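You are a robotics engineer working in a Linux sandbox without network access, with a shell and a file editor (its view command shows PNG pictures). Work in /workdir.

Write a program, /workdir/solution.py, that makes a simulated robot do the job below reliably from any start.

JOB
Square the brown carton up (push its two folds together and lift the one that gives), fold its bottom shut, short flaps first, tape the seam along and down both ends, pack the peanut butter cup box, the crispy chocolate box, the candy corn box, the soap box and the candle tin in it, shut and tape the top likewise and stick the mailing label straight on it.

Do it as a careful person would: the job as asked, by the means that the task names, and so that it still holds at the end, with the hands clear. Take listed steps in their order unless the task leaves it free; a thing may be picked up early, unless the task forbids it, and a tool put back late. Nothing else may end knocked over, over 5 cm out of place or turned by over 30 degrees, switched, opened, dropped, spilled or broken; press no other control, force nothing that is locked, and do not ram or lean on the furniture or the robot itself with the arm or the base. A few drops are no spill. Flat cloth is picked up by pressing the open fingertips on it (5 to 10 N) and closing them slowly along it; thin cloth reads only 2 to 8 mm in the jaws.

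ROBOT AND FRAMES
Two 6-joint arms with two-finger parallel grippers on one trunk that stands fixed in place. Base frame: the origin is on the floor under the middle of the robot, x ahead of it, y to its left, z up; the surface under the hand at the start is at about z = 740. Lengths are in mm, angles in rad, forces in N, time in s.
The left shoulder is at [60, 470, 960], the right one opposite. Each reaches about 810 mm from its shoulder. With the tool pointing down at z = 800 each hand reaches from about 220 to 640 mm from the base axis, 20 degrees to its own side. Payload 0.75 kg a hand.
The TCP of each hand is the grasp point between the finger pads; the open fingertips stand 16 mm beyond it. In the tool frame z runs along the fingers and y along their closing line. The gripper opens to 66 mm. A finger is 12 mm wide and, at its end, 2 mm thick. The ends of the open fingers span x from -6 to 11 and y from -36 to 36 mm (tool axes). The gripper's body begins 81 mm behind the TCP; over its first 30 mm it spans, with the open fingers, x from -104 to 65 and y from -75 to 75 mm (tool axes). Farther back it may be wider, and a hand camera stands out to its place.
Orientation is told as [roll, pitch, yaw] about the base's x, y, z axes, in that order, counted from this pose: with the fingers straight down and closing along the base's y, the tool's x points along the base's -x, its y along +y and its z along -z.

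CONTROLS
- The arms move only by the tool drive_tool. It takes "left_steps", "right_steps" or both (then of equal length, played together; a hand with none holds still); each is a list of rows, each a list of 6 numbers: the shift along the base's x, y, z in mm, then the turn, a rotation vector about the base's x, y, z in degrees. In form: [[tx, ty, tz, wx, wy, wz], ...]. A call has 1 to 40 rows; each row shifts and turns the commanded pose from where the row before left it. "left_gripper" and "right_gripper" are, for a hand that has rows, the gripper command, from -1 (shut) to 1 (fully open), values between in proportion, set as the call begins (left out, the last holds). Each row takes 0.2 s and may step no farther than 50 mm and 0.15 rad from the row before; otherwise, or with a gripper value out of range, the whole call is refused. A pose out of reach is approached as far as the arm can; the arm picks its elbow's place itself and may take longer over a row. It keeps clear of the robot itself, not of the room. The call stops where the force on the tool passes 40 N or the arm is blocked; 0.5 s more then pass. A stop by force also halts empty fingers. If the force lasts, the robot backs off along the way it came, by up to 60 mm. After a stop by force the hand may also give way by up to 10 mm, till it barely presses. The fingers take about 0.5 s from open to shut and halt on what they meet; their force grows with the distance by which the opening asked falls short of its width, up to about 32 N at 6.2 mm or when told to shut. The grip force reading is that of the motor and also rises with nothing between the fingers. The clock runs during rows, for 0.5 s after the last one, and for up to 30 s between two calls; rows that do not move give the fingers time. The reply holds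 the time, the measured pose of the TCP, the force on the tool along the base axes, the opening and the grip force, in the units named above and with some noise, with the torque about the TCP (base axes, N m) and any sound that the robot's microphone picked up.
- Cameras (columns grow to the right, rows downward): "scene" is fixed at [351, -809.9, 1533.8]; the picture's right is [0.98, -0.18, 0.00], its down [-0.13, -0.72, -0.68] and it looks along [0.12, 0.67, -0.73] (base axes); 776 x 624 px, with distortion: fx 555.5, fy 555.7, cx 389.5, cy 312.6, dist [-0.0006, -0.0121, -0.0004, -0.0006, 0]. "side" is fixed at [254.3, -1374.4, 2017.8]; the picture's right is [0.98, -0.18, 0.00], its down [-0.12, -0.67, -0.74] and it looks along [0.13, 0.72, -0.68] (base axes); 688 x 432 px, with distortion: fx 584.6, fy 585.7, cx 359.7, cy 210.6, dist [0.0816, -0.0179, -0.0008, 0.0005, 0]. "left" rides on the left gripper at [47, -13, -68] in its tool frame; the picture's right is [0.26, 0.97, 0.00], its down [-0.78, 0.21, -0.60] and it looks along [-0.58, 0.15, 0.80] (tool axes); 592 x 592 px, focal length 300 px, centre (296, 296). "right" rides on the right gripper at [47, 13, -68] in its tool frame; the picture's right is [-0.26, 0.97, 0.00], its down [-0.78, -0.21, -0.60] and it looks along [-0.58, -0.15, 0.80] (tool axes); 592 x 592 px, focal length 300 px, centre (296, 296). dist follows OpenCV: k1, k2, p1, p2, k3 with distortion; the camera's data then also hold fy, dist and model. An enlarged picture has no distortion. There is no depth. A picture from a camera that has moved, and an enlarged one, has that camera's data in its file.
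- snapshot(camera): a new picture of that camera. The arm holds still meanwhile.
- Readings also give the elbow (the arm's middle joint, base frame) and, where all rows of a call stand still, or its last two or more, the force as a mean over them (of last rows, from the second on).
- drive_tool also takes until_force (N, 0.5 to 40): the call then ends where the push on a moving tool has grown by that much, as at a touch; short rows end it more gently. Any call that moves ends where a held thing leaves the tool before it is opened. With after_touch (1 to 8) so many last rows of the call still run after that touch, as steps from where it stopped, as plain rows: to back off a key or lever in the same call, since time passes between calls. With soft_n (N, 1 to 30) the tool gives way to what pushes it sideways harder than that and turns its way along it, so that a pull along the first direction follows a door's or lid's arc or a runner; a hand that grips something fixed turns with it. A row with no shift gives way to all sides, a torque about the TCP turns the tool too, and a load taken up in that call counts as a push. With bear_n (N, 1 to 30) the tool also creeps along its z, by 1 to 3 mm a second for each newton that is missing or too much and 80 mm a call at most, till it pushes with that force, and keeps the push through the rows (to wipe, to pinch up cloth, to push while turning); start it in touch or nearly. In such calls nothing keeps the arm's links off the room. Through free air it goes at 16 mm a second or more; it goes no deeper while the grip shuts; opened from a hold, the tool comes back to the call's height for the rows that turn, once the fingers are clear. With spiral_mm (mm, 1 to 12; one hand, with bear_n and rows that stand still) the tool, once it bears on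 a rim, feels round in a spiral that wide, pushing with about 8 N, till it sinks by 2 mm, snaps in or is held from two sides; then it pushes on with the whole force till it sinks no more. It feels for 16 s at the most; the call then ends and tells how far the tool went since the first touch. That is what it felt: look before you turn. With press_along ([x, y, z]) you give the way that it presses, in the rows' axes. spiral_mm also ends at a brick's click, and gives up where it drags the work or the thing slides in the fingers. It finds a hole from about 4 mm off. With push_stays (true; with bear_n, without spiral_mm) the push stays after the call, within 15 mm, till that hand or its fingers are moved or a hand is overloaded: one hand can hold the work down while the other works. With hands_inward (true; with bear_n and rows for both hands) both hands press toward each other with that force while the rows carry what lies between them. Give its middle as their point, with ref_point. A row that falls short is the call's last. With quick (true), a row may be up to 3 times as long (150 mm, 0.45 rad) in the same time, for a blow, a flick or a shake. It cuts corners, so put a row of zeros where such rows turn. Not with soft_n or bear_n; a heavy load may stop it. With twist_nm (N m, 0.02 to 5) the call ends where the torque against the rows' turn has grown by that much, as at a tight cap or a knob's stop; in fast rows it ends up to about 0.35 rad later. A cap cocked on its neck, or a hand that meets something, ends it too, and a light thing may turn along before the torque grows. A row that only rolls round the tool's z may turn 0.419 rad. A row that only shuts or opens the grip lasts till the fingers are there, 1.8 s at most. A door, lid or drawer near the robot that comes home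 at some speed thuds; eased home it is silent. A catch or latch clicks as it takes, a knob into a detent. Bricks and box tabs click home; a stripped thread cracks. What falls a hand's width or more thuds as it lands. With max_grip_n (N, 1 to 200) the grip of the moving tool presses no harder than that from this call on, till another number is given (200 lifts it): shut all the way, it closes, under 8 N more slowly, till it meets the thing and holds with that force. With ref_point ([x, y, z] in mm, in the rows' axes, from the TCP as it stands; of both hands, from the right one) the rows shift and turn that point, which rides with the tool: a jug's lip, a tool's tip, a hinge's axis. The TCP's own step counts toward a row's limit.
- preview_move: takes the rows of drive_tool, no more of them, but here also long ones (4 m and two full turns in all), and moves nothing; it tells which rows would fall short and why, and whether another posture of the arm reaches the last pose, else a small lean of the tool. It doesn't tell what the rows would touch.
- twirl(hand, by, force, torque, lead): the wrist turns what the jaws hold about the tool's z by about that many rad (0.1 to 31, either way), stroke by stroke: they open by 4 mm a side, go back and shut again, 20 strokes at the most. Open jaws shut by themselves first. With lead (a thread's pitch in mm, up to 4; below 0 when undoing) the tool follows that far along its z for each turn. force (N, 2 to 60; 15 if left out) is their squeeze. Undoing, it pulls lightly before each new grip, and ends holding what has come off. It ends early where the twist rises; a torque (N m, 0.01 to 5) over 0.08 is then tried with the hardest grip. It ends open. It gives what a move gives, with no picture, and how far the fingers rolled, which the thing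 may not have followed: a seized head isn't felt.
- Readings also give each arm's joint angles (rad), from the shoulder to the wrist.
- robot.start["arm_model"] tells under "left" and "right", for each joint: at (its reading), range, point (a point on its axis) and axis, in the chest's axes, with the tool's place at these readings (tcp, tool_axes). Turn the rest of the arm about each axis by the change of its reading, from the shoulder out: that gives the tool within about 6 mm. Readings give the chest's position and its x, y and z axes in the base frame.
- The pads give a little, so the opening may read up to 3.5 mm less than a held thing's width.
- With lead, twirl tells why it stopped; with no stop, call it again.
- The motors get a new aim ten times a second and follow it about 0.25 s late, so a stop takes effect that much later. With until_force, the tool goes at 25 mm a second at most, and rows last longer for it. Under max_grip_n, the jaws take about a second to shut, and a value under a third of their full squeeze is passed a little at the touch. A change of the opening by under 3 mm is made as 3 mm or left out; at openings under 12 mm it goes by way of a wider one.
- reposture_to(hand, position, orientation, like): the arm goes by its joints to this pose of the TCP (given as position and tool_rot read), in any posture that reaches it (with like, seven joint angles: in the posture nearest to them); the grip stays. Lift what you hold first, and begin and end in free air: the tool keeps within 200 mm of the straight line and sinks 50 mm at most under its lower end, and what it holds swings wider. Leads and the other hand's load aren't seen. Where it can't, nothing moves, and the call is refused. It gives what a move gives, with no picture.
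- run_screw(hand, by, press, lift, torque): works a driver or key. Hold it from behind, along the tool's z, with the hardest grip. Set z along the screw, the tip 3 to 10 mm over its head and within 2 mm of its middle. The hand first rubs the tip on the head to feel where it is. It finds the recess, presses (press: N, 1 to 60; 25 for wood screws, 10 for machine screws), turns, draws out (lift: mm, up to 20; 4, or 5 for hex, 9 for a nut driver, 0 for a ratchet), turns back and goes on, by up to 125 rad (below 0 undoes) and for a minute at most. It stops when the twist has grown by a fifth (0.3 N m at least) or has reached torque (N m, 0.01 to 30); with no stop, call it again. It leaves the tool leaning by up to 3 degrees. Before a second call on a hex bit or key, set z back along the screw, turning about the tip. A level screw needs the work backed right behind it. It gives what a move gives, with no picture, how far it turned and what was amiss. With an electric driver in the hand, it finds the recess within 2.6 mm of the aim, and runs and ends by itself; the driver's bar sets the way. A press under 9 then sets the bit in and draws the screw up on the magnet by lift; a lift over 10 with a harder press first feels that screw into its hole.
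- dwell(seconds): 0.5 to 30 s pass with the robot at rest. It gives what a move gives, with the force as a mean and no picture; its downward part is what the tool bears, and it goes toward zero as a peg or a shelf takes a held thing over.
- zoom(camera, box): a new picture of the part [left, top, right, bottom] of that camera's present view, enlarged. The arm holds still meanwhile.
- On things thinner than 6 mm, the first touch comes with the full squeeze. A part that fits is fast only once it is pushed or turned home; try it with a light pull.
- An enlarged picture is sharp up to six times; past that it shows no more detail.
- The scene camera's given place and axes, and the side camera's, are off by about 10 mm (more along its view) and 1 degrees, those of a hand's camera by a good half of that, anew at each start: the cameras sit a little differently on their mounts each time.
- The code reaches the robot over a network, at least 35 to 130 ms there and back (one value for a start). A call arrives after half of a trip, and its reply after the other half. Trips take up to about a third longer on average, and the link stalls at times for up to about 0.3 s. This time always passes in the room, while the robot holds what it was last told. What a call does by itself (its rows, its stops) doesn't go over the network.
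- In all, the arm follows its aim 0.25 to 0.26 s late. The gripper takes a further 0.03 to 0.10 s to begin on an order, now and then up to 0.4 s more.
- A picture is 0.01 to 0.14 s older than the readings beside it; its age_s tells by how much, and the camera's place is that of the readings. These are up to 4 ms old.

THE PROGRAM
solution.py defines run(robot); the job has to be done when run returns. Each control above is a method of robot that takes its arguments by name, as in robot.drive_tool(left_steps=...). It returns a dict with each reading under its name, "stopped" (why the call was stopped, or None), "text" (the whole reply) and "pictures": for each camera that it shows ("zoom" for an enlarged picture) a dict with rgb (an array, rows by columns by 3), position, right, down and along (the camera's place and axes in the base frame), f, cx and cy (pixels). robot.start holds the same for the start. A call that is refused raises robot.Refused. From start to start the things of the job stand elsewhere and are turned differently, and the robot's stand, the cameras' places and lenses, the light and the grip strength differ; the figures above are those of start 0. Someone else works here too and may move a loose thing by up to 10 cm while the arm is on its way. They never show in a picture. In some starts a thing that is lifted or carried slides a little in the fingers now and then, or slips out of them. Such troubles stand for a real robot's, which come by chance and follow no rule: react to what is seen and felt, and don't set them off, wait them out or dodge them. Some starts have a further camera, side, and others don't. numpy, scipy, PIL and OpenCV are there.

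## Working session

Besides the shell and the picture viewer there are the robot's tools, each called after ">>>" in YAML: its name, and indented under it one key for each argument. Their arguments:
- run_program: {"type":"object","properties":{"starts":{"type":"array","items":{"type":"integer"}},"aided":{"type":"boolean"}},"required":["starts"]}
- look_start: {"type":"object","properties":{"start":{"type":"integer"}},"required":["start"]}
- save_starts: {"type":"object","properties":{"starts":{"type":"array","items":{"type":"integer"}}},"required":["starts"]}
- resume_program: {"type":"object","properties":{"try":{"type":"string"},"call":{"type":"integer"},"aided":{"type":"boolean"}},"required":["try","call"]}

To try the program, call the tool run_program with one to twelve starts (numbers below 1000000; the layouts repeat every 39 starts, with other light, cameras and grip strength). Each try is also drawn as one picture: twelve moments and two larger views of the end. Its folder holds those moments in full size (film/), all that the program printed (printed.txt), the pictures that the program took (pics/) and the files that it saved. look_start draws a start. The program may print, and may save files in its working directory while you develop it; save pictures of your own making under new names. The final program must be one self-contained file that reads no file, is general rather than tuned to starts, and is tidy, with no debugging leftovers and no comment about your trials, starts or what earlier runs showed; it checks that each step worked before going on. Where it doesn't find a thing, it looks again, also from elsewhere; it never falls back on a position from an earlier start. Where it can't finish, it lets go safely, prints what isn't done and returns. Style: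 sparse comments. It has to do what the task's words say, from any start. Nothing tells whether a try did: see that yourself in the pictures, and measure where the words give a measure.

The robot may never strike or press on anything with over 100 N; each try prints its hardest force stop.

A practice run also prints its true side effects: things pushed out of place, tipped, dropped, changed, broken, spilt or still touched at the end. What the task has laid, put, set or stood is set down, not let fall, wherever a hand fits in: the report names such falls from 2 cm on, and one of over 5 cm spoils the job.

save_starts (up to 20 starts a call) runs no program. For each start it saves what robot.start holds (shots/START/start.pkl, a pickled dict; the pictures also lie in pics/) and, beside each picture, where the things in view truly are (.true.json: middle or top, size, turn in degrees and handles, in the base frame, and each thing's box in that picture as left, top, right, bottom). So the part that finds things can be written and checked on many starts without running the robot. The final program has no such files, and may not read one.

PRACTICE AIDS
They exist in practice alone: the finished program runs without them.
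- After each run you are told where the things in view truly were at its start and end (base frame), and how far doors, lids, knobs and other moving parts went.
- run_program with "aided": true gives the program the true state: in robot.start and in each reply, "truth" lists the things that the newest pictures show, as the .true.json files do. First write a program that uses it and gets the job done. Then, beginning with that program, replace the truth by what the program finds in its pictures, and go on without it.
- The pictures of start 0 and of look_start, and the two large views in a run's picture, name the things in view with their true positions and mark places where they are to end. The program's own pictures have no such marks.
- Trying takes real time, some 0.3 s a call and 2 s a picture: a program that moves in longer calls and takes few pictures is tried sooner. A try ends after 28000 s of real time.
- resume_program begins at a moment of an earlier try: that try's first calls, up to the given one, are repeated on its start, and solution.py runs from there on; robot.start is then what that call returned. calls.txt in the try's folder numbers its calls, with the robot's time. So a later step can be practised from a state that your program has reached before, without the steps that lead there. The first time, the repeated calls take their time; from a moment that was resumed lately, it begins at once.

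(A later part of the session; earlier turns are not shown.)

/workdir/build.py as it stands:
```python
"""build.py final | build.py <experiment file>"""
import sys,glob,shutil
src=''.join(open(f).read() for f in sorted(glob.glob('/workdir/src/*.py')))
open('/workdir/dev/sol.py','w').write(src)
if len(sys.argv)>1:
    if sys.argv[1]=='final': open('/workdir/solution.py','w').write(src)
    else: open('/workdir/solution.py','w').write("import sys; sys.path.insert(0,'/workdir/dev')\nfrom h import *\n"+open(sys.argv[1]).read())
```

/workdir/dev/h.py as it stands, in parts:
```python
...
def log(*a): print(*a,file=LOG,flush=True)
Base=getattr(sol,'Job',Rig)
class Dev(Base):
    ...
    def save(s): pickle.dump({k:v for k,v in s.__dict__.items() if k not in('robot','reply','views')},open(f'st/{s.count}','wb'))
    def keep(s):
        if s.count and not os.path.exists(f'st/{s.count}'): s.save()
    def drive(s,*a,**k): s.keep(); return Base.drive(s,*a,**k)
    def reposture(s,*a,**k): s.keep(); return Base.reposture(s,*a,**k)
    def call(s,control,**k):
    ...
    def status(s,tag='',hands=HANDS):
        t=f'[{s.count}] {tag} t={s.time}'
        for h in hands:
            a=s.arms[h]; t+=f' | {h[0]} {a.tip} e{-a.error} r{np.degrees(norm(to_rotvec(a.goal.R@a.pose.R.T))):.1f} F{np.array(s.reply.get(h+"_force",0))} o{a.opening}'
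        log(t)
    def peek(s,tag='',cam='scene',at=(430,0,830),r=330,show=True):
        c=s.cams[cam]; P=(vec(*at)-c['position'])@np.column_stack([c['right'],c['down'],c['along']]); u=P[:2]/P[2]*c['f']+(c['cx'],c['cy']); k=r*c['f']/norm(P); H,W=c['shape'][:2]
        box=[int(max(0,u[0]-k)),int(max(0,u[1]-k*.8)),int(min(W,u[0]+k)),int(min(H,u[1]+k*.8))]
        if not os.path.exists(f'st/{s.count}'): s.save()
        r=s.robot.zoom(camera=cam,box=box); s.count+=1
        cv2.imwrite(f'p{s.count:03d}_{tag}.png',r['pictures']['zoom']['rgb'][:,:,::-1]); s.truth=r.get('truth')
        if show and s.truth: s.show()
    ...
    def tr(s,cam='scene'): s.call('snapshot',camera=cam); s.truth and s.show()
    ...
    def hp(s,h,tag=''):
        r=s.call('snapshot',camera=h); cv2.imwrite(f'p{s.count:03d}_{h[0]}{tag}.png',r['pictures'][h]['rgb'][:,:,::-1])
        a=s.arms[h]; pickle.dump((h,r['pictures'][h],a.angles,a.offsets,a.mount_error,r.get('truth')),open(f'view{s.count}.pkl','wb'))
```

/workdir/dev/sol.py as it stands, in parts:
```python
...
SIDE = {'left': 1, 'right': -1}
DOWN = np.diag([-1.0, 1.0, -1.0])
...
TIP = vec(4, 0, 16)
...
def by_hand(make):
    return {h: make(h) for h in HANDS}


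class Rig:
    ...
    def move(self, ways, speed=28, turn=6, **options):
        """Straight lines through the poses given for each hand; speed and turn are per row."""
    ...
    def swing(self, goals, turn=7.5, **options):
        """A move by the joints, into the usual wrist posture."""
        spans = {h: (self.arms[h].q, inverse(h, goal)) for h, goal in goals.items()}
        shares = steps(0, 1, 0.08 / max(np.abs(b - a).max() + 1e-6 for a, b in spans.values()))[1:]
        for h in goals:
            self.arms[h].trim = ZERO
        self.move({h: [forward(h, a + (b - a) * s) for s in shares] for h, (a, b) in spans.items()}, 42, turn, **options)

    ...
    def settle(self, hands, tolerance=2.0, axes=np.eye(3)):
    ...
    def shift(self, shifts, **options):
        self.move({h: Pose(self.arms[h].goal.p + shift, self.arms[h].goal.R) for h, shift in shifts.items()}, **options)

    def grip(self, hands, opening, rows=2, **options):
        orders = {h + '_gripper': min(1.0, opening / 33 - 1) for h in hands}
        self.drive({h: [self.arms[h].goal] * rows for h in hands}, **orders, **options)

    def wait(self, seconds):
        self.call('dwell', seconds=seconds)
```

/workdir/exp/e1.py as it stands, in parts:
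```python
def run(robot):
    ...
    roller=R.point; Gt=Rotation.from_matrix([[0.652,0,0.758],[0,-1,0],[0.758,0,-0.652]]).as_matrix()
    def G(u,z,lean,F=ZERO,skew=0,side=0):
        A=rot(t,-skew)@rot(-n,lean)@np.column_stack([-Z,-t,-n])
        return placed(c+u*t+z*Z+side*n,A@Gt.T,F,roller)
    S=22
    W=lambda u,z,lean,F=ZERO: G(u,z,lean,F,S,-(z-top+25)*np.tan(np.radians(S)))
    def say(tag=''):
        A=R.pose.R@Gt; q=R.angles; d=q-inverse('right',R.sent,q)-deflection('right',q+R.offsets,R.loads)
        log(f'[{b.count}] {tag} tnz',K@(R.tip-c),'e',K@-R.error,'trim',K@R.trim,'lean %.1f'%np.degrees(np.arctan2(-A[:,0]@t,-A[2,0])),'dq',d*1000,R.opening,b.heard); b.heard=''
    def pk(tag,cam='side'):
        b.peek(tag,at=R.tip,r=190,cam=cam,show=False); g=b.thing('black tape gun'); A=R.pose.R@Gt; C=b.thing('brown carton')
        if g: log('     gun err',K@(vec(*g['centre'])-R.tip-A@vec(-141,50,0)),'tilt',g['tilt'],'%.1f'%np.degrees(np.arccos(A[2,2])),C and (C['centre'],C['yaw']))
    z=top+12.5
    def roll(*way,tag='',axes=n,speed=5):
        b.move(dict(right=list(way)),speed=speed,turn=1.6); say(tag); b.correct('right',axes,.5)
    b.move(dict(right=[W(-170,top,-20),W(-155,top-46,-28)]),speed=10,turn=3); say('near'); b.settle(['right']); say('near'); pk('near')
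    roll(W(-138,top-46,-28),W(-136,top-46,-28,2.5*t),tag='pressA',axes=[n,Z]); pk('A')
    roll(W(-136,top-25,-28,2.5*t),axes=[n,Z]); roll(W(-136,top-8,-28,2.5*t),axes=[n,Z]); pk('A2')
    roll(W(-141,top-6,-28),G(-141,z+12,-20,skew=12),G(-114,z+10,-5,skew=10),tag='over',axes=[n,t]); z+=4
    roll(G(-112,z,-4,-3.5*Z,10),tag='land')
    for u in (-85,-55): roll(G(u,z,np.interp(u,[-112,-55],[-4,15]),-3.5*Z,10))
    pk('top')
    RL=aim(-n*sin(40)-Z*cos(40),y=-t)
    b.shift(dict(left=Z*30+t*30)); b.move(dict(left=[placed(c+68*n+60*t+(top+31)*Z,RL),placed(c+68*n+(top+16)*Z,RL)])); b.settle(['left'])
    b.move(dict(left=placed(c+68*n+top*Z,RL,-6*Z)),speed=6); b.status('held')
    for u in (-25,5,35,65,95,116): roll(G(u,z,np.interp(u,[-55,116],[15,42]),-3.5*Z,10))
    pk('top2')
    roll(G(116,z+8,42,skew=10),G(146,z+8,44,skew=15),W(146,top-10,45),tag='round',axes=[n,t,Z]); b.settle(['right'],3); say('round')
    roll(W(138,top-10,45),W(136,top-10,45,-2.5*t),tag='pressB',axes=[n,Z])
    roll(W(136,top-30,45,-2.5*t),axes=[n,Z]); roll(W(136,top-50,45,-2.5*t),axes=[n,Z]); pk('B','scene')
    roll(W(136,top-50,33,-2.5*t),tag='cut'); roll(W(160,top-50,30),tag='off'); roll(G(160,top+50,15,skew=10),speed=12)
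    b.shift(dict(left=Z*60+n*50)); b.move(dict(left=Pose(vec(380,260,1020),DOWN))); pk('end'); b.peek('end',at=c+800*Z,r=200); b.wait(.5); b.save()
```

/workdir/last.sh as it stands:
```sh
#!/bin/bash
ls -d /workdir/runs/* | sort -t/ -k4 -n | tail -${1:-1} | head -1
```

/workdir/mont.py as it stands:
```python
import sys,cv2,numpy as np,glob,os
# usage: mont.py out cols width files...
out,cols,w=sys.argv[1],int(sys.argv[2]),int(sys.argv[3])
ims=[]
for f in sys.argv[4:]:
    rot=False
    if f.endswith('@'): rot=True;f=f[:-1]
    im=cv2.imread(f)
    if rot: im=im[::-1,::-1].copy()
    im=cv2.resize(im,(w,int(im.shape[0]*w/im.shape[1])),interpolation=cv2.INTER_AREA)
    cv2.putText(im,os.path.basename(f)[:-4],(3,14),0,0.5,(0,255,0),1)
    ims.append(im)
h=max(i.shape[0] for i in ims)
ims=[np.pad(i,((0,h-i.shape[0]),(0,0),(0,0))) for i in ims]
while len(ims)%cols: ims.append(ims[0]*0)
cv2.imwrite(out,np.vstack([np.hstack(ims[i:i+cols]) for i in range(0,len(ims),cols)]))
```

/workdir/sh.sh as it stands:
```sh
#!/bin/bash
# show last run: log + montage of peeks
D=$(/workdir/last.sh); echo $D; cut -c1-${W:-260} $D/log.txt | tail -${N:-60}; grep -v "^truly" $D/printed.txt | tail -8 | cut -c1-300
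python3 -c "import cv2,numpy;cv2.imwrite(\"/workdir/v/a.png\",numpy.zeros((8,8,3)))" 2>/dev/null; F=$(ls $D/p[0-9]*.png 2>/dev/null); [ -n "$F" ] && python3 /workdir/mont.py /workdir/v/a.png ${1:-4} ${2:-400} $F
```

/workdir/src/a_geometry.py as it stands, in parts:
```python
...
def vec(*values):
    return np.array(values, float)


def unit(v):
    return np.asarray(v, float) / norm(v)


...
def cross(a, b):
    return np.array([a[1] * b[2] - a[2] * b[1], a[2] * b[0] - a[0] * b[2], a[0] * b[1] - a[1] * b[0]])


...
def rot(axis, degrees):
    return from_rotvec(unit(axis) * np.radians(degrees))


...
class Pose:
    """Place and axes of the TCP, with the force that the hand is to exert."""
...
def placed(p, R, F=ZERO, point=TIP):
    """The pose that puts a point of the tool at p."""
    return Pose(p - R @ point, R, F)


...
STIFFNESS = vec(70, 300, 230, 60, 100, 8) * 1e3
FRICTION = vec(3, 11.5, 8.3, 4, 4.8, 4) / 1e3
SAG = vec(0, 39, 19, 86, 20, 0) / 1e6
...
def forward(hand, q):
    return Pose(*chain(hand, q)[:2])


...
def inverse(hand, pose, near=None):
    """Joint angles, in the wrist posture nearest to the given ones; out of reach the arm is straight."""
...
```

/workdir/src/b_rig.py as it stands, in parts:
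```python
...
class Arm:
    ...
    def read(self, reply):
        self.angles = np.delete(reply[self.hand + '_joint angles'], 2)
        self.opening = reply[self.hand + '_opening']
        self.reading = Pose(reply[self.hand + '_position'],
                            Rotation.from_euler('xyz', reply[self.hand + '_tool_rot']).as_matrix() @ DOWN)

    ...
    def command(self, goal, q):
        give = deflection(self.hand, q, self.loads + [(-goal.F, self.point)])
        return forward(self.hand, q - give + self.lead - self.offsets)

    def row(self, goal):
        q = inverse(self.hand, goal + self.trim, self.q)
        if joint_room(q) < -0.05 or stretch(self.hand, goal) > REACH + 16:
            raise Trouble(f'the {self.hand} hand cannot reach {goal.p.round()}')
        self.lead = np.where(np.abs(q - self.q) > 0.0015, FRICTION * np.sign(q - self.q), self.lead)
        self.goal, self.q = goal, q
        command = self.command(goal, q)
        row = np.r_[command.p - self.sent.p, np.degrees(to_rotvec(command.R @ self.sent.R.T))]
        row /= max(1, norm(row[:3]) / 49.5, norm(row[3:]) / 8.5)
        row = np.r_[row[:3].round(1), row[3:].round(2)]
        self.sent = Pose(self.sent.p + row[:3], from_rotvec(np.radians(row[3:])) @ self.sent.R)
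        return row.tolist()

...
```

View /workdir/v/a.png

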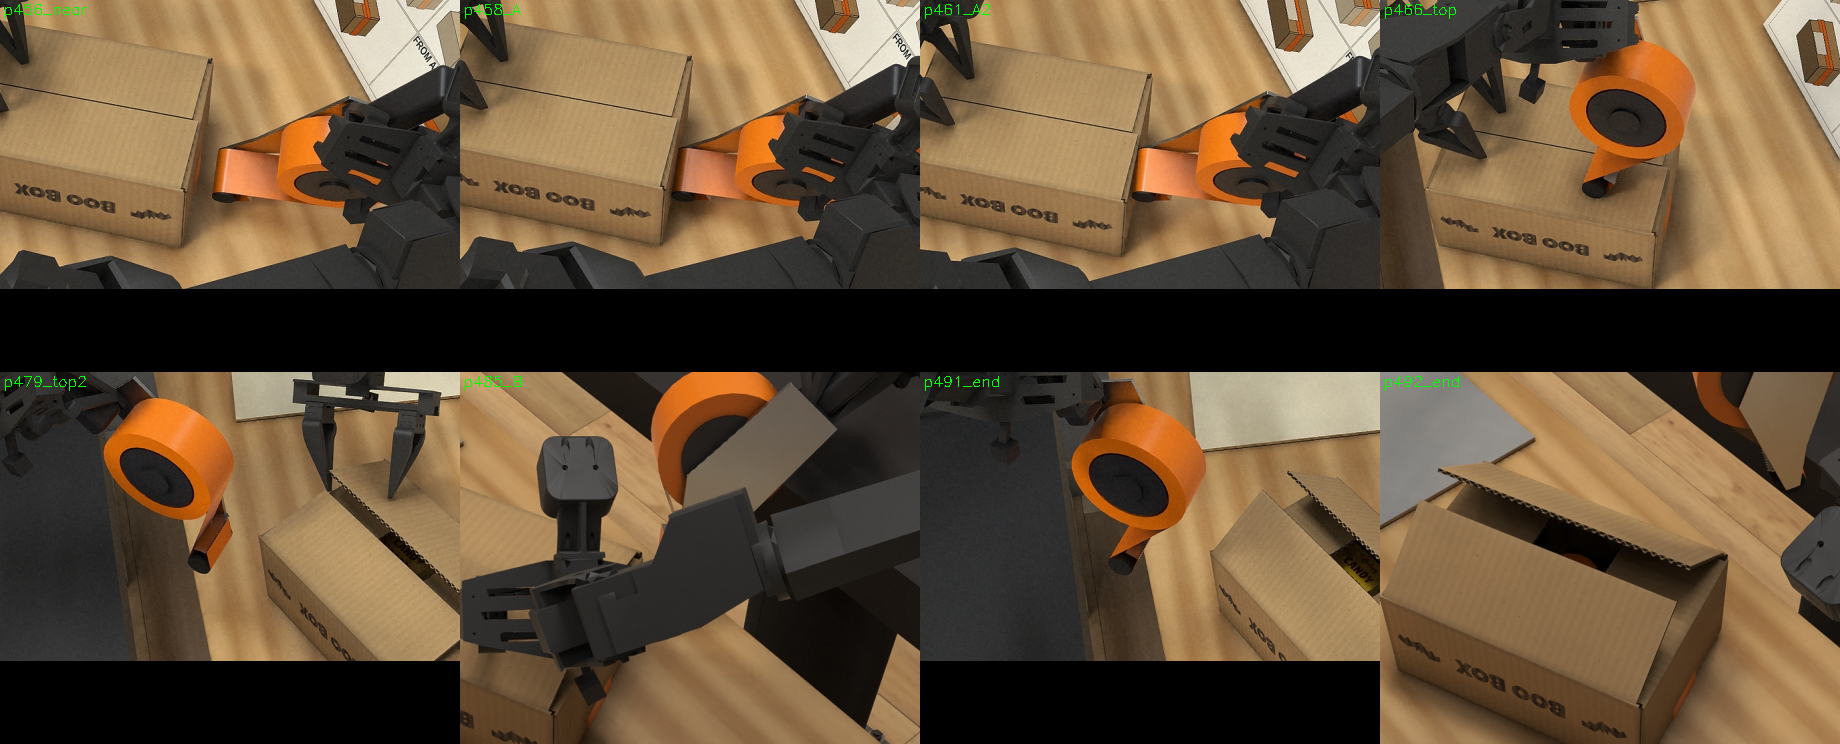

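```bash
cd /workdir; python3 mont.py v/a.png 4 440 $(ls runs/032_start16/p*_r*.png | tail -3) $(ls runs/048_start16/p*_r.png) $(ls runs/057_start16/p*_right.png); grep -n "tilt\|regun\|via truth" runs/032_start16/log.txt runs/048_start16/log.txt runs/050_start16/log.txt | cut -c1-220 | head -12
```

```text
runs/032_start16/log.txt:13:   roller t,n,z [-198.6   -0.1  888.9] phi 4.5 via truth [-199.2    4.6  883.5] Ft -1.9 ([368.0, -87.0, 876.0], -26.0, 90) [90, 90]
runs/032_start16/log.txt:15:regun 11.25 [14.6 28.7 -2.8]
runs/032_start16/log.txt:18:   roller t,n,z [-153.3   -0.   871. ] phi 1.9 via truth [-154.1   -1.   870.5] Ft 2.0 ([368.0, -87.0, 876.0], -26.0, 90) [90, 90]
runs/048_start16/log.txt:10:   roller t,n,z [-200.1    0.8  823.8] phi 4.8 via truth [-201.7   -6.5  826.3] Ft -6.2 ([358.0, -94.0, 792.0], 151.0, 90) [90]
runs/048_start16/log.txt:12:   roller t,n,z [-156.3    1.6  780.8] phi 2.2 via truth [-158.4   -5.4  784.2] Ft 1.4 ([358.0, -94.0, 792.0], 151.0, 90) [90]
runs/048_start16/log.txt:14:   roller t,n,z [-127.2    1.4  775.6] phi 0.4 via truth [-130.1   -4.2  778.7] Ft -9.3 ([358.0, -94.0, 792.0], 151.0, 90) [90, 90]
runs/048_start16/log.txt:16:   roller t,n,z [-123.4    0.4  799.8] phi 1.0 via truth [-128.1   -5.2  803.1] Ft -6.2 ([358.0, -94.0, 792.0], 150.0, 90) [90, 90]
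runs/048_start16/log.txt:18:   roller t,n,z [-123.4    1.1  834.2] phi 2.9 via truth [-127.5   -4.2  837.6] Ft -6.4 ([358.0, -94.0, 792.0], 150.0, 90) [90]
runs/048_start16/log.txt:20:   roller t,n,z [-140.3   -5.7  854.9] phi 10.2 via truth [-142.5   -8.4  856.4] Ft -1.4 ([358.0, -94.0, 792.0], 150.0, 90) [90]
runs/048_start16/log.txt:24:   roller t,n,z [-43.5  -4.1 860.8] phi 24.4 via truth [-44.7  -7.4 862. ] Ft 0.5 ([358.0, -94.0, 792.0], 150.0, 90) [90, 90]
runs/048_start16/log.txt:26:   roller t,n,z [-45.7  -3.  863.9] phi 25.0 via truth [-47.1  -6.4 864.1] Ft -0.6 ([357.0, -92.0, 792.0], 150.0, 90) [90]
runs/048_start16/log.txt:30:   roller t,n,z [ 55.7  -0.6 859.1] phi 33.7 via truth [ 54.7  -4.  859.9] Ft -2.1 ([357.0, -92.0, 792.0], 150.0, 90) [90]ls: cannot access 'runs/057_start16/p*_right.png': No such file or directory
```

View /workdir/v/a.png

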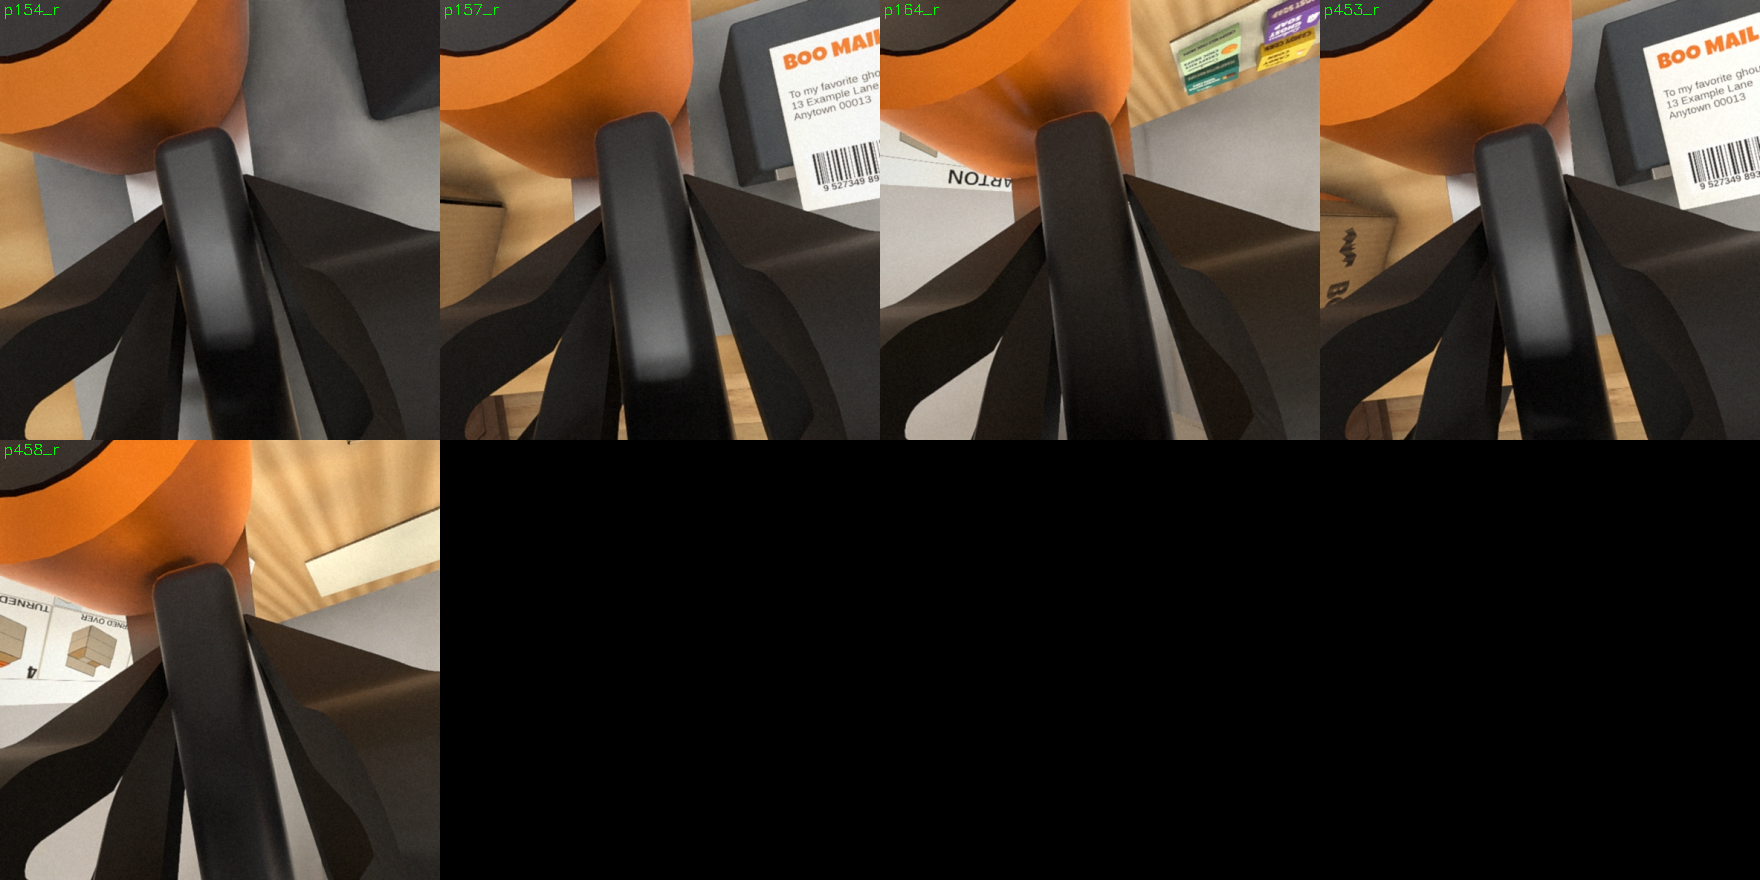

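```bash
cd /workdir
python3 - <<'E'
s=open('/workdir/src/a_geometry.py').read()
s=s.replace("FRICTION = vec(3, 11.5, 8.3, 4, 4.8, 4) / 1e3","FRICTION = vec(3, 1.5, 5.5, 3.5, 4.3, 3.5) / 1e3\nGEAR_LOSS = vec(0.3, 0.6, 0.6, 0.3, 0.3, 0.3)")
open('/workdir/src/a_geometry.py','w').write(s)
s=open('/workdir/src/b_rig.py').read()
s=s.replace("return forward(self.hand, q - give + self.lead - self.offsets)","friction = self.lead * (FRICTION + GEAR_LOSS * np.abs(give))\n        return forward(self.hand, q - give + friction - self.offsets)")
s=s.replace("FRICTION * np.sign(q - self.q)","np.sign(q - self.q)")
open('/workdir/src/b_rig.py','w').write(s)
s=open('/workdir/dev/h.py').read()
s=s.replace("    def drive(s,*a,**k): s.keep(); return Base.drive(s,*a,**k)\n","""    def drive(s,paths,**k):
        s.keep(); before={h:s.arms[h].angles for h in paths}; Base.drive(s,paths,**k)
        with open('rec.pkl','ab') as f:
            for h in paths:
                a=s.arms[h]; pickle.dump(dict(n=s.count,h=h,q0=before[h],q=a.angles,qc=inverse(h,a.sent,a.angles),lead=a.lead,F=a.goal.F,point=a.point,loads=a.loads,off=a.offsets,opening=a.opening),f)
""")
open('/workdir/dev/h.py','w').write(s)
s=open('/workdir/exp/e1.py').read()
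s=s.replace("    def G(u,z","    for a in (L,R): a.lead=np.sign(a.lead)\n    P=rot(Y,8.3); roller=vec(4,0,-2)+P@(roller-vec(4,0,-2))+vec(3,0,-2); Gt=P@Gt; R.point=roller; log(Gt[:,0].round(3).tolist(),roller); R.loads=[(-4.5*Z,P@R.loads[0][1])]\n    def G(u,z")
s=s.replace("S=22","S=16").replace("say(tag); b.correct","say(tag); rips.append(tag); b.correct").replace("    z=top+12.5\n","    z=top+12.5; rips=[]\n")
s=s.replace("tag='over',axes=[n,t]); z+=4","tag='over',axes=[n,t]); z+=4; R.trim=R.trim*(1,1,0)")
s=s.replace("    roll(W(138,top-10,45)","    R.trim=R.trim-t*(t@R.trim); roll(W(138,top-10,45)").replace("    roll(W(-138,top-46,-28)","    R.trim=R.trim-t*(t@R.trim); roll(W(-138,top-46,-28)")
s=s.replace("W(-170,top,-20)","W(-165,top,-20)").replace("W(-155,top-46,-28)","W(-150,top-46,-28)")
open('/workdir/exp/e1.py','w').write(s)
E
python3 build.py exp/e1.py && python3 dev/mock2.py; head -2 /tmp/m/log.txt
```

```text
  call 453  right step 0.10 margin 0.41 w 567 M 1.53 q [0.23, 0.82, 1.06, 1.32, 1.11, -1.24]
  call 455  right step 0.05 margin 0.41 w 544 M 1.50 q [0.28, 0.74, 1.16, 1.35, 1.08, -1.26]
  call 466  left step 0.31 margin 0.45 w 542 M 1.20 q [0.61, 0.77, 1.12, 0.75, 1.25, -1.72]
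mock ok 67
[0.755, 0.0, 0.656] [153.3  34.4 111.8]
[453] near tnz [-150.    6.  799.] e [-0. -0.  0.] trim [0. 0. 0.] lean -28.9 dq [  3.1 -19.6  12.7  -9.5  -5.1  -6.9] 22 
```

>>> resume_program:
  try: "057_start16"
  call: 452
  aided: true

```text
start 16: the program ran to its end; ended at 920 s after 37 calls; force stops 0; side effects: parcel gun is still touched; picture: runs/061_start16/film.png
truly, at the start (base frame, mm): brown carton middle [439.0, 75.0, 742.0], turned -90.0 degrees; peanut butter cup box middle [611.0, 437.0, 760.0], turned -6.0 degrees; brown carton inside top [394.0, 75.0, 828.0], turned -90.0 degrees; crispy chocolate box middle [601.0, 345.0, 759.0], turned -4.0 degrees; candy corn box middle [477.0, 452.0, 761.0], turned -9.0 degrees; soap box middle [472.0, 359.0, 761.0], turned -6.0 degrees; candle tin middle [384.0, 408.0, 764.0], turned -96.0 degrees; mailing label middle [464.0, -469.0, 821.0], turned -90.0 degrees; brown carton back bottom flap middle [345.0, -95.0, 752.0], turned to 0.0 degrees (shut 90.0, open 0.0); brown carton front bottom flap middle [345.0, 75.0, 742.0], turned to 0.0 degrees (shut 90.0, open 0.0); brown carton left bottom flap middle [349.0, 110.0, 749.0], turned to 0.0 degrees (shut 90.0, open 0.0); brown carton back wall middle [439.0, -95.0, 752.0], turned to 178.0 degrees (shut 90.0, open 0.0); brown carton right bottom flap middle [349.0, -130.0, 745.0], turned to -0.0 degrees (shut 90.0, open 0.0); brown carton left wall middle [439.0, 110.0, 749.0], turned to 2.0 degrees (shut 90.0, open 0.0); brown carton right wall middle [439.0, -130.0, 745.0], turned to 2.0 degrees (shut 90.0, open 0.0); brown carton back top flap middle [533.0, -95.0, 752.0], turned to 0.0 degrees (shut 90.0, open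 0.0)
truly, at the end (base frame, mm): brown carton middle [357.0, -93.0, 792.0], turned 151.0 degrees; soap box middle [328.0, -12.0, 792.0], turned -32.0 degrees; candle tin middle [388.0, -44.0, 791.0], turned -95.0 degrees; mailing label middle [464.0, -469.0, 821.0], turned -90.0 degrees; black tape gun middle [257.0, 36.0, 1048.0], turned 4.0 degrees; brown carton right top flap middle [329.0, 25.0, 839.0], turned to 89.7 degrees (shut 90.0, open 0.0); brown carton back top flap middle [416.0, 24.0, 845.0], turned to 87.6 degrees (shut 90.0, open 0.0); brown carton front top flap middle [378.0, -56.0, 851.0], turned to 78.7 degrees (shut 90.0, open 0.0); brown carton right wall middle [291.0, 44.0, 792.0], turned to 87.7 degrees (shut 90.0, open 0.0); brown carton back wall middle [437.0, 62.0, 792.0], turned to 92.3 degrees (shut 90.0, open 0.0); treat board middle [512.0, 403.0, 743.0], turned -96.0 degrees; brown carton left top flap middle [465.0, -55.0, 839.0], turned to 90.2 degrees (shut 90.0, open 0.0); brown carton back bottom flap middle [416.0, 24.0, 742.0], turned to 90.0 degrees (shut 90.0, open 0.0); brown carton left wall middle [503.0, -75.0, 792.0], turned to 87.7 degrees (shut 90.0, open 0.0)
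truly, parts that move: brown carton back bottom flap turns from 90 (shut) to 0 (open) degrees: 0 at the start, 0 to 90 on the way, 90 at the end; brown carton front bottom flap turns from 90 (shut) to 0 (open) degrees: 0 at the start, 0 to 90 on the way, 90 at the end; brown carton left bottom flap turns from 90 (shut) to 0 (open) degrees: 0 at the start, 0 to 0 on the way, 0 at the end; brown carton back wall turns from 90 (shut) to 0 (open) degrees: 178 at the start, 92.3 to 178 on the way, 92.3 at the end; brown carton right bottom flap turns from 90 (shut) to 0 (open) degrees: -0 at the start, -0 to -0 on the way, -0 at the end; brown carton left wall turns from 90 (shut) to 0 (open) degrees: 2 at the start, 2 to 87.7 on the way, 87.7 at the end; brown carton right wall turns from 90 (shut) to 0 (open) degrees: 2 at the start, 2 to 87.7 on the way, 87.7 at the end; brown carton back top flap turns from 90 (shut) to 0 (open) degrees: 0 at the start, 0 to 90.3 on the way, 87.6 at the end
```

```bash
cd /workdir; W=170 ./sh.sh 4 460
```

```text
/workdir/runs/061_start16
[0.755, 0.0, 0.656] [153.3  34.4 111.8]
[453] near tnz [-147.1    8.   801.6] e [2.9 2.  2.6] trim [0. 0. 0.] lean -30.0 dq [  3.9 -18.   13.6   0.1  -6.1   7.1] 21.8 
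[454] near tnz [-149.9    6.2  798.6] e [ 0.1  0.2 -0.4] trim [-2.  -1.4 -1.8] lean -29.7 dq [  3.3 -15.8  11.3  -0.   -2.6  11.9] 21.8 
     gun err [-3.7  0.9  3.8] tilt 105 106.2 ([358.0, -94.0, 792.0], 151.0)
[456] pressA tnz [-133.6    5.5  795. ] e [ 2.4 -0.5 -4. ] trim [-0.  -1.4 -1.8] lean -29.4 dq [-26.9  21.5  -8.5  -5.8  -2.7 -20.9] 21.8 
     gun err [-2.9  1.7  3.8] tilt 105 105.9 ([358.0, -94.0, 792.0], 151.0)
  heard 458 rip
[458]  tnz [-132.6   -4.9  816.9] e [ 3.4 -4.9 -3.1] trim [-0.  -1.1  0.2] lean -30.2 dq [-14.6  24.7  -8.4   6.8  -7.2 -41.9] 21.8 rip
[459]  tnz [-132.8   -5.5  838. ] e [ 3.2 -0.6  1. ] trim [-0.   1.3  1.7] lean -29.9 dq [-11.3  24.3   3.4   1.3  -6.6 -34.8] 21.8 
     gun err [-3.6  1.6  3.6] tilt 105 105.3 ([358.0, -94.0, 792.0], 151.0)
[461] over tnz [-112.5    0.9  863.5] e [ 1.5  0.9 -4. ] trim [-0.   1.6  1.2] lean -5.6 dq [ -3.2  26.  -11.8   9.6   4.9  -0.5] 21.8 
[462] land tnz [-114.9   -0.6  855.6] e [-2.9 -0.6 -5.9] trim [-0.8  1.2  0. ] lean -3.8 dq [ -4.   17.4 -20.8  -5.1   6.3  24.4] 21.8 
[463]  tnz [-84.8  -0.4 855.5] e [ 0.2 -0.4 -6. ] trim [-0.8  1.5  0. ] lean 4.9 dq [ -3.6  11.8  -9.8  20.5   0.7 -15.6] 21.8 
[464]  tnz [-55.2  -0.2 855.1] e [-0.2 -0.2 -6.4] trim [-0.8  1.7  0. ] lean 14.9 dq [ -5.3  12.1 -10.8  26.7  -5.3 -32.4] 21.8 
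     gun err [-0.4  1.1  4.9] tilt 99 99.5 ([358.0, -94.0, 792.0], 151.0)
  heard 466 snap, rip
[468] held t=880.3 | l [432.4  43.8 848.7] e[1.2 1.4 3.7] r0.4 F[ 2.7  1.1 12.5] o66.0 | r [445.  -43.9 857.1] e[-1.  -0.1 -4.4] r0.4 F[ 2.6  4.  -2.9] o21.8
[469]  tnz [-25.8  -0.6 856.3] e [-0.8 -0.6 -5.2] trim [-0.8  1.8  0. ] lean 19.6 dq [ -4.3  13.1 -20.1  25.3  -0.8 -32.9] 21.8 snap, rip
  heard 470 snap, rip
[470]  tnz [  0.1  -3.7 856.9] e [-4.9 -3.7 -4.6] trim [-0.8  2.1  0. ] lean 25.6 dq [ -4.  -17.1  -7.2   6.3   0.  -43.6] 21.8 snap, rip
[471]  tnz [ 35.2   3.3 857.2] e [ 0.2  3.3 -4.3] trim [-0.8  3.9  0. ] lean 29.1 dq [ -6.1 -12.7   4.2   1.1  -9.  -20.7] 21.8 
[472]  tnz [ 65.2   2.3 857.9] e [ 0.2  2.3 -3.6] trim [-0.8  2.3  0. ] lean 33.8 dq [ -7.2 -13.5   1.7   2.4  -9.2 -28.2] 21.8 
[473]  tnz [ 95.    1.2 857.7] e [ 0.   1.2 -3.8] trim [-0.8  1.1  0. ] lean 38.7 dq [ -5.7 -14.4   5.   -4.6  -7.8 -20.9] 21.8 
  heard 474 snap
[474]  tnz [115.    0.4 858.1] e [-1.   0.4 -3.4] trim [-0.8  0.5  0. ] lean 42.1 dq [ -5.1 -17.   10.8 -11.9  -4.7 -15.1] 21.8 snap
     gun err [0.7 1.8 3.5] tilt 99 100.0 ([357.0, -93.0, 792.0], 150.0)
[476] round tnz [142.8  -4.2 834.6] e [-3.2  0.1 -0.4] trim [-0.8  0.3  0. ] lean 46.6 dq [ -4.8 -12.1 -14.2   9.4  -3.6 -20.2] 21.8 
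[477] round tnz [145.8  -5.2 834.3] e [-0.2 -0.9 -0.7] trim [3.1 0.2 0.4] lean 47.0 dq [ -4.7 -11.7  11.8  -9.4  -6.4  -4.5] 21.8 
  heard 478 rip
[478] pressB tnz [137.   -4.  834.7] e [ 1.   0.3 -0.3] trim [0.  0.2 0.4] lean 46.4 dq [32.2 17.3 -7.7  2.7  1.9 20. ] 22.0 rip
  heard 479 rip
[479]  tnz [137.4   3.9 818.2] e [1.4 2.5 3.2] trim [0.  0.  0.6] lean 46.7 dq [ 31.  -17.    7.    0.5  -4.    5.9] 22.0 rip
[480]  tnz [136.5   8.6 796.3] e [0.5 1.4 1.3] trim [ 0.  -1.2 -1. ] lean 46.7 dq [ 30.1 -16.5   8.1  -3.3  -2.8   8.5] 22.0 
     gun err [0.9 1.  2.7] tilt 105 106.0 ([357.0, -93.0, 792.0], 150.0)
  heard 482 snap
[482] cut tnz [139.3   6.  794.2] e [ 3.3 -1.1 -0.8] trim [ 0.  -2.  -1.6] lean 34.6 dq [ 37.   16.2 -11.   -2.2   0.1  17. ] 22.0 snap
[483] off tnz [161.4   6.  792.6] e [ 1.4 -1.2 -2.4] trim [-0.  -1.4 -1.6] lean 30.9 dq [ -2.2  18.1   8.7  -5.1   4.6 -12. ] 22.0 
[484]  tnz [159.7   0.7 893.3] e [-0.3  0.7 -1.7] trim [ 0.  -0.8 -1.6] lean 15.5 dq [ 2.6 22.2  4.6 -2.3  7.3 -3. ] 22.0 
     gun err [-0.9  1.2  3.2] tilt 99 100.3 ([357.0, -93.0, 792.0], 151.0)
      C [357.0, -93.0, 792.0] y151.0 t90, back B=90, back T=88, back wall=92, black tape gun [257.0, 36.0, 1048.0] y4.0 t99, front T=79, left T=90, left wall=88, right T=
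```

View /workdir/v/a.png

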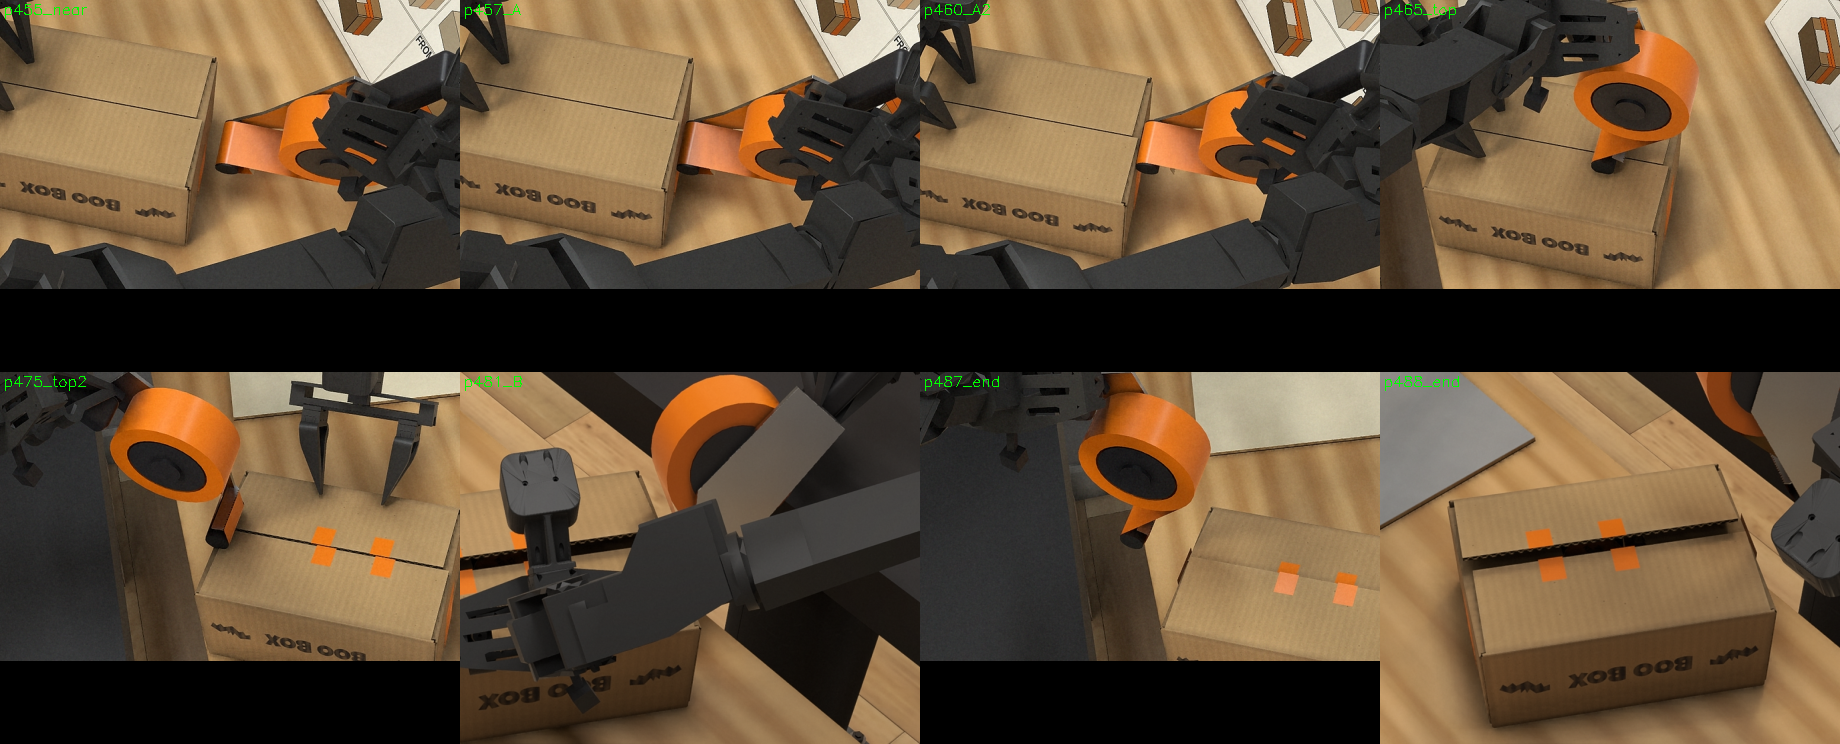

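```bash
cd /workdir
python3 - <<'E'
s=open('/workdir/exp/e1.py').read()
s=s.replace("+vec(3,0,-2)","+vec(1,0,-5)")
s=s.replace("roll(W(-136,top-25,-28,2.5*t),axes=[n,Z]); roll(W(-136,top-8,-28,2.5*t),axes=[n,Z]); pk('A2')","[roll(W(-136,top-d,-28,2.5*t),axes=[n,Z]) for d in (38,30,22,14,7)]")
s=s.replace("skew=12)","skew=8)").replace("-5,skew=10)","-5)").replace(" z+=4;","").replace("-3.5*Z,10)","-3.5*Z)").replace("42,skew=10","42").replace("44,skew=15","44,skew=8")
s=s.replace("roll(W(136,top-30,45,-2.5*t),axes=[n,Z]); roll(W(136,top-50,45,-2.5*t),axes=[n,Z]); pk('B','scene')","[roll(W(136,top-d,45,-2.5*t),axes=[n,Z]) for d in (18,26,34,42,50)]")
s=s.replace("; pk('near')","").replace("; pk('A')","")
s=s[:s.index("    b.shift(dict(left=Z*60")]+'''    b.shift(dict(left=Z*60+n*50)); b.move(dict(left=Pose(vec(380,260,1020),DOWN)))
    ro=vec(598,-382,775); Fg=rot(Z,-1); g=placed(ro,Fg@Gt.T,point=roller)
    b.move(dict(right=G(-60,top+60,10)),speed=20); b.swing(dict(right=g+Z*200),turn=4); b.move(dict(right=g+Z*40),speed=15); b.settle(['right']); b.status('low'); b.tr()
    b.move(dict(right=g),speed=5); R.loads=[]; R.point=TIP; b.grip(['right'],22,2); b.grip(['right'],66,3); b.move(dict(right=g+Z*110),speed=15); b.tr()
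    b.swing(dict(right=Pose(vec(420,-330,960),DOWN)))
    b.swing(dict(right=eye('right',vec(580,-190,930),c-123*t+800*Z),left=eye('left',vec(250,130,960),c+123*t+800*Z))); b.hp('right'); b.hp('left'); b.peek('end',at=c+800*Z,r=200); b.wait(.5); b.save()
'''
open('/workdir/exp/e1.py','w').write(s)
open('/workdir/src/c_vision.py','w').write('''

# ---------------------------------------------------------------- cameras

MOUNT_AT = by_hand(lambda h: vec(47.55, -12.6 * SIDE[h], -67.77))
MOUNT_AXES = by_hand(lambda h: Rotation.from_matrix([[0.2561 * SIDE[h], -0.7757, -0.5768],
                                                     [0.9666, 0.2055 * SIDE[h], 0.1528 * SIDE[h]],
                                                     [0, -0.5967, 0.8025]]).as_matrix())


def eye(hand, place, target, roll=0):
    """The pose that has the hand's camera look from a place at a target."""
    along = unit(target - place)
    right = unit(cross(along, Z))
    R = np.column_stack([right, cross(along, right), along]) @ rot(Z, roll) @ MOUNT_AXES[hand].T
    return placed(place, R, point=MOUNT_AT[hand])
''')
E
python3 build.py exp/e1.py && python3 dev/mock2.py
```

```text
  call 453  right step 0.10 margin 0.40 w 567 M 1.53 q [0.23, 0.82, 1.06, 1.33, 1.1, -1.24]
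  call 454  right step 0.05 margin 0.40 w 544 M 1.50 q [0.28, 0.74, 1.17, 1.35, 1.08, -1.27]
  call 466  left step 0.31 margin 0.45 w 542 M 1.20 q [0.61, 0.77, 1.12, 0.75, 1.25, -1.72]Traceback (most recent call last):
  File "/workdir/dev/mock2.py", line 40, in <module>
    r=Mock(); runpy.run_path('/workdir/solution.py')['run'](r); print('mock ok',round(r.t))
              ~~~~~~~~~~~~~~~~~~~~~~~~~~~~~~~~~~~~~~~~~~~~~^^^
  File "/workdir/solution.py", line 45, in run
    b.swing(dict(right=eye('right',vec(580,-190,930),c-123*t+800*Z),left=eye('left',vec(250,130,960),c+123*t+800*Z))); b.hp('right'); b.hp('left'); b.peek('end',at=c+800*Z,r=200); b.wait(.5); b.save()
    ~~~~~~~^^^^^^^^^^^^^^^^^^^^^^^^^^^^^^^^^^^^^^^^^^^^^^^^^^^^^^^^^^^^^^^^^^^^^^^^^^^^^^^^^^^^^^^^^^^^^^^^^^^^^^^^^^
  File "/workdir/dev/sol.py", line 274, in swing
    self.move({h: [forward(h, a + (b - a) * s) for s in shares] for h, (a, b) in spans.items()}, 42, turn, **options)
    ~~~~~~~~~^^^^^^^^^^^^^^^^^^^^^^^^^^^^^^^^^^^^^^^^^^^^^^^^^^^^^^^^^^^^^^^^^^^^^^^^^^^^^^^^^^^^^^^^^^^^^^^^^^^^^^^^
  File "/workdir/dev/sol.py", line 266, in move
    self.drive({h: path[i:i + 40] for h, path in paths.items()}, **options)
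    ~~~~~~~~~~^^^^^^^^^^^^^^^^^^^^^^^^^^^^^^^^^^^^^^^^^^^^^^^^^^^^^^^^^^^^^
  File "/workdir/dev/h.py", line 25, in drive
    s.keep(); before={h:s.arms[h].angles for h in paths}; Base.drive(s,paths,**k)
                                                          ~~~~~~~~~~^^^^^^^^^^^^^
  File "/workdir/dev/sol.py", line 248, in drive
    rows = {h + '_steps': [self.arms[h].row(goal) for goal in path] for h, path in paths.items()}
                           ~~~~~~~~~~~~~~~~^^^^^^
  File "/workdir/dev/sol.py", line 213, in row
    raise Trouble(f'the {self.hand} hand cannot reach {goal.p.round()}')
sol.Trouble: the right hand cannot reach [ 534. -140.  882.]
```

```bash
cd /workdir; sed -i 's/vec(580,-190,930)/vec(545,-160,950)/' exp/e1.py; python3 build.py exp/e1.py && python3 dev/mock2.py 2>&1 | tail -3
```

```text
  call 466  left step 0.31 margin 0.45 w 542 M 1.20 q [0.61, 0.77, 1.12, 0.75, 1.25, -1.72]
  call 498  left step 0.09 margin 0.05 w 458 M 0.67 q [1.02, 0.22, 2.5, 3.0, 0.76, -0.2]
mock ok 112
```

>>> resume_program:
  try: "057_start16"
  call: 452
  aided: true

```text
start 16: the program ran to its end; ended at 968 s after 56 calls; force stops 0; side effects: none; picture: runs/062_start16/film.png
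truly, at the start (base frame, mm): brown carton middle [439.0, 75.0, 742.0], turned -90.0 degrees; peanut butter cup box middle [611.0, 437.0, 760.0], turned -6.0 degrees; brown carton inside top [394.0, 75.0, 828.0], turned -90.0 degrees; crispy chocolate box middle [601.0, 345.0, 759.0], turned -4.0 degrees; candy corn box middle [477.0, 452.0, 761.0], turned -9.0 degrees; soap box middle [472.0, 359.0, 761.0], turned -6.0 degrees; candle tin middle [384.0, 408.0, 764.0], turned -96.0 degrees; mailing label middle [464.0, -469.0, 821.0], turned -90.0 degrees; brown carton back bottom flap middle [345.0, -95.0, 752.0], turned to 0.0 degrees (shut 90.0, open 0.0); brown carton front bottom flap middle [345.0, 75.0, 742.0], turned to 0.0 degrees (shut 90.0, open 0.0); brown carton left bottom flap middle [349.0, 110.0, 749.0], turned to 0.0 degrees (shut 90.0, open 0.0); brown carton back wall middle [439.0, -95.0, 752.0], turned to 178.0 degrees (shut 90.0, open 0.0); brown carton right bottom flap middle [349.0, -130.0, 745.0], turned to -0.0 degrees (shut 90.0, open 0.0); brown carton left wall middle [439.0, 110.0, 749.0], turned to 2.0 degrees (shut 90.0, open 0.0); brown carton right wall middle [439.0, -130.0, 745.0], turned to 2.0 degrees (shut 90.0, open 0.0); brown carton back top flap middle [533.0, -95.0, 752.0], turned to 0.0 degrees (shut 90.0, open 0.0)
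truly, at the end (base frame, mm): brown carton middle [358.0, -93.0, 792.0], turned 151.0 degrees; mailing label middle [464.0, -469.0, 821.0], turned -90.0 degrees; brown carton left top flap middle [465.0, -55.0, 839.0], turned to 90.2 degrees (shut 90.0, open 0.0); brown carton left wall middle [504.0, -75.0, 792.0], turned to 87.7 degrees (shut 90.0, open 0.0); brown carton right top flap middle [330.0, 25.0, 839.0], turned to 89.9 degrees (shut 90.0, open 0.0); brown carton right wall middle [291.0, 44.0, 792.0], turned to 87.7 degrees (shut 90.0, open 0.0); brown carton front top flap middle [379.0, -55.0, 843.0], turned to 90.0 degrees (shut 90.0, open 0.0); brown carton back top flap middle [416.0, 24.0, 843.0], turned to 90.2 degrees (shut 90.0, open 0.0); brown carton back wall middle [437.0, 62.0, 792.0], turned to 92.2 degrees (shut 90.0, open 0.0); brown carton back bottom flap middle [416.0, 24.0, 742.0], turned to 90.0 degrees (shut 90.0, open 0.0); black tape gun middle [464.0, -331.0, 775.0], turned -2.0 degrees; tool board middle [459.0, -395.0, 743.0], turned -90.0 degrees; carton leaflet middle [829.0, -10.0, 873.0], turned -90.0 degrees; label feeder middle [490.0, -469.0, 783.0], turned -90.0 degrees; treat board middle [512.0, 403.0, 743.0], turned -96.0 degrees
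truly, parts that move: brown carton back bottom flap turns from 90 (shut) to 0 (open) degrees: 0 at the start, 0 to 90 on the way, 90 at the end; brown carton front bottom flap turns from 90 (shut) to 0 (open) degrees: 0 at the start, 0 to 90 on the way, 90 at the end; brown carton left bottom flap turns from 90 (shut) to 0 (open) degrees: 0 at the start, 0 to 0 on the way, 0 at the end; brown carton back wall turns from 90 (shut) to 0 (open) degrees: 178 at the start, 92.2 to 178 on the way, 92.2 at the end; brown carton right bottom flap turns from 90 (shut) to 0 (open) degrees: -0 at the start, -0 to -0 on the way, -0 at the end; brown carton left wall turns from 90 (shut) to 0 (open) degrees: 2 at the start, 2 to 87.7 on the way, 87.7 at the end; brown carton right wall turns from 90 (shut) to 0 (open) degrees: 2 at the start, 2 to 87.7 on the way, 87.7 at the end; brown carton back top flap turns from 90 (shut) to 0 (open) degrees: 0 at the start, 0 to 90.3 on the way, 90.2 at the end
```

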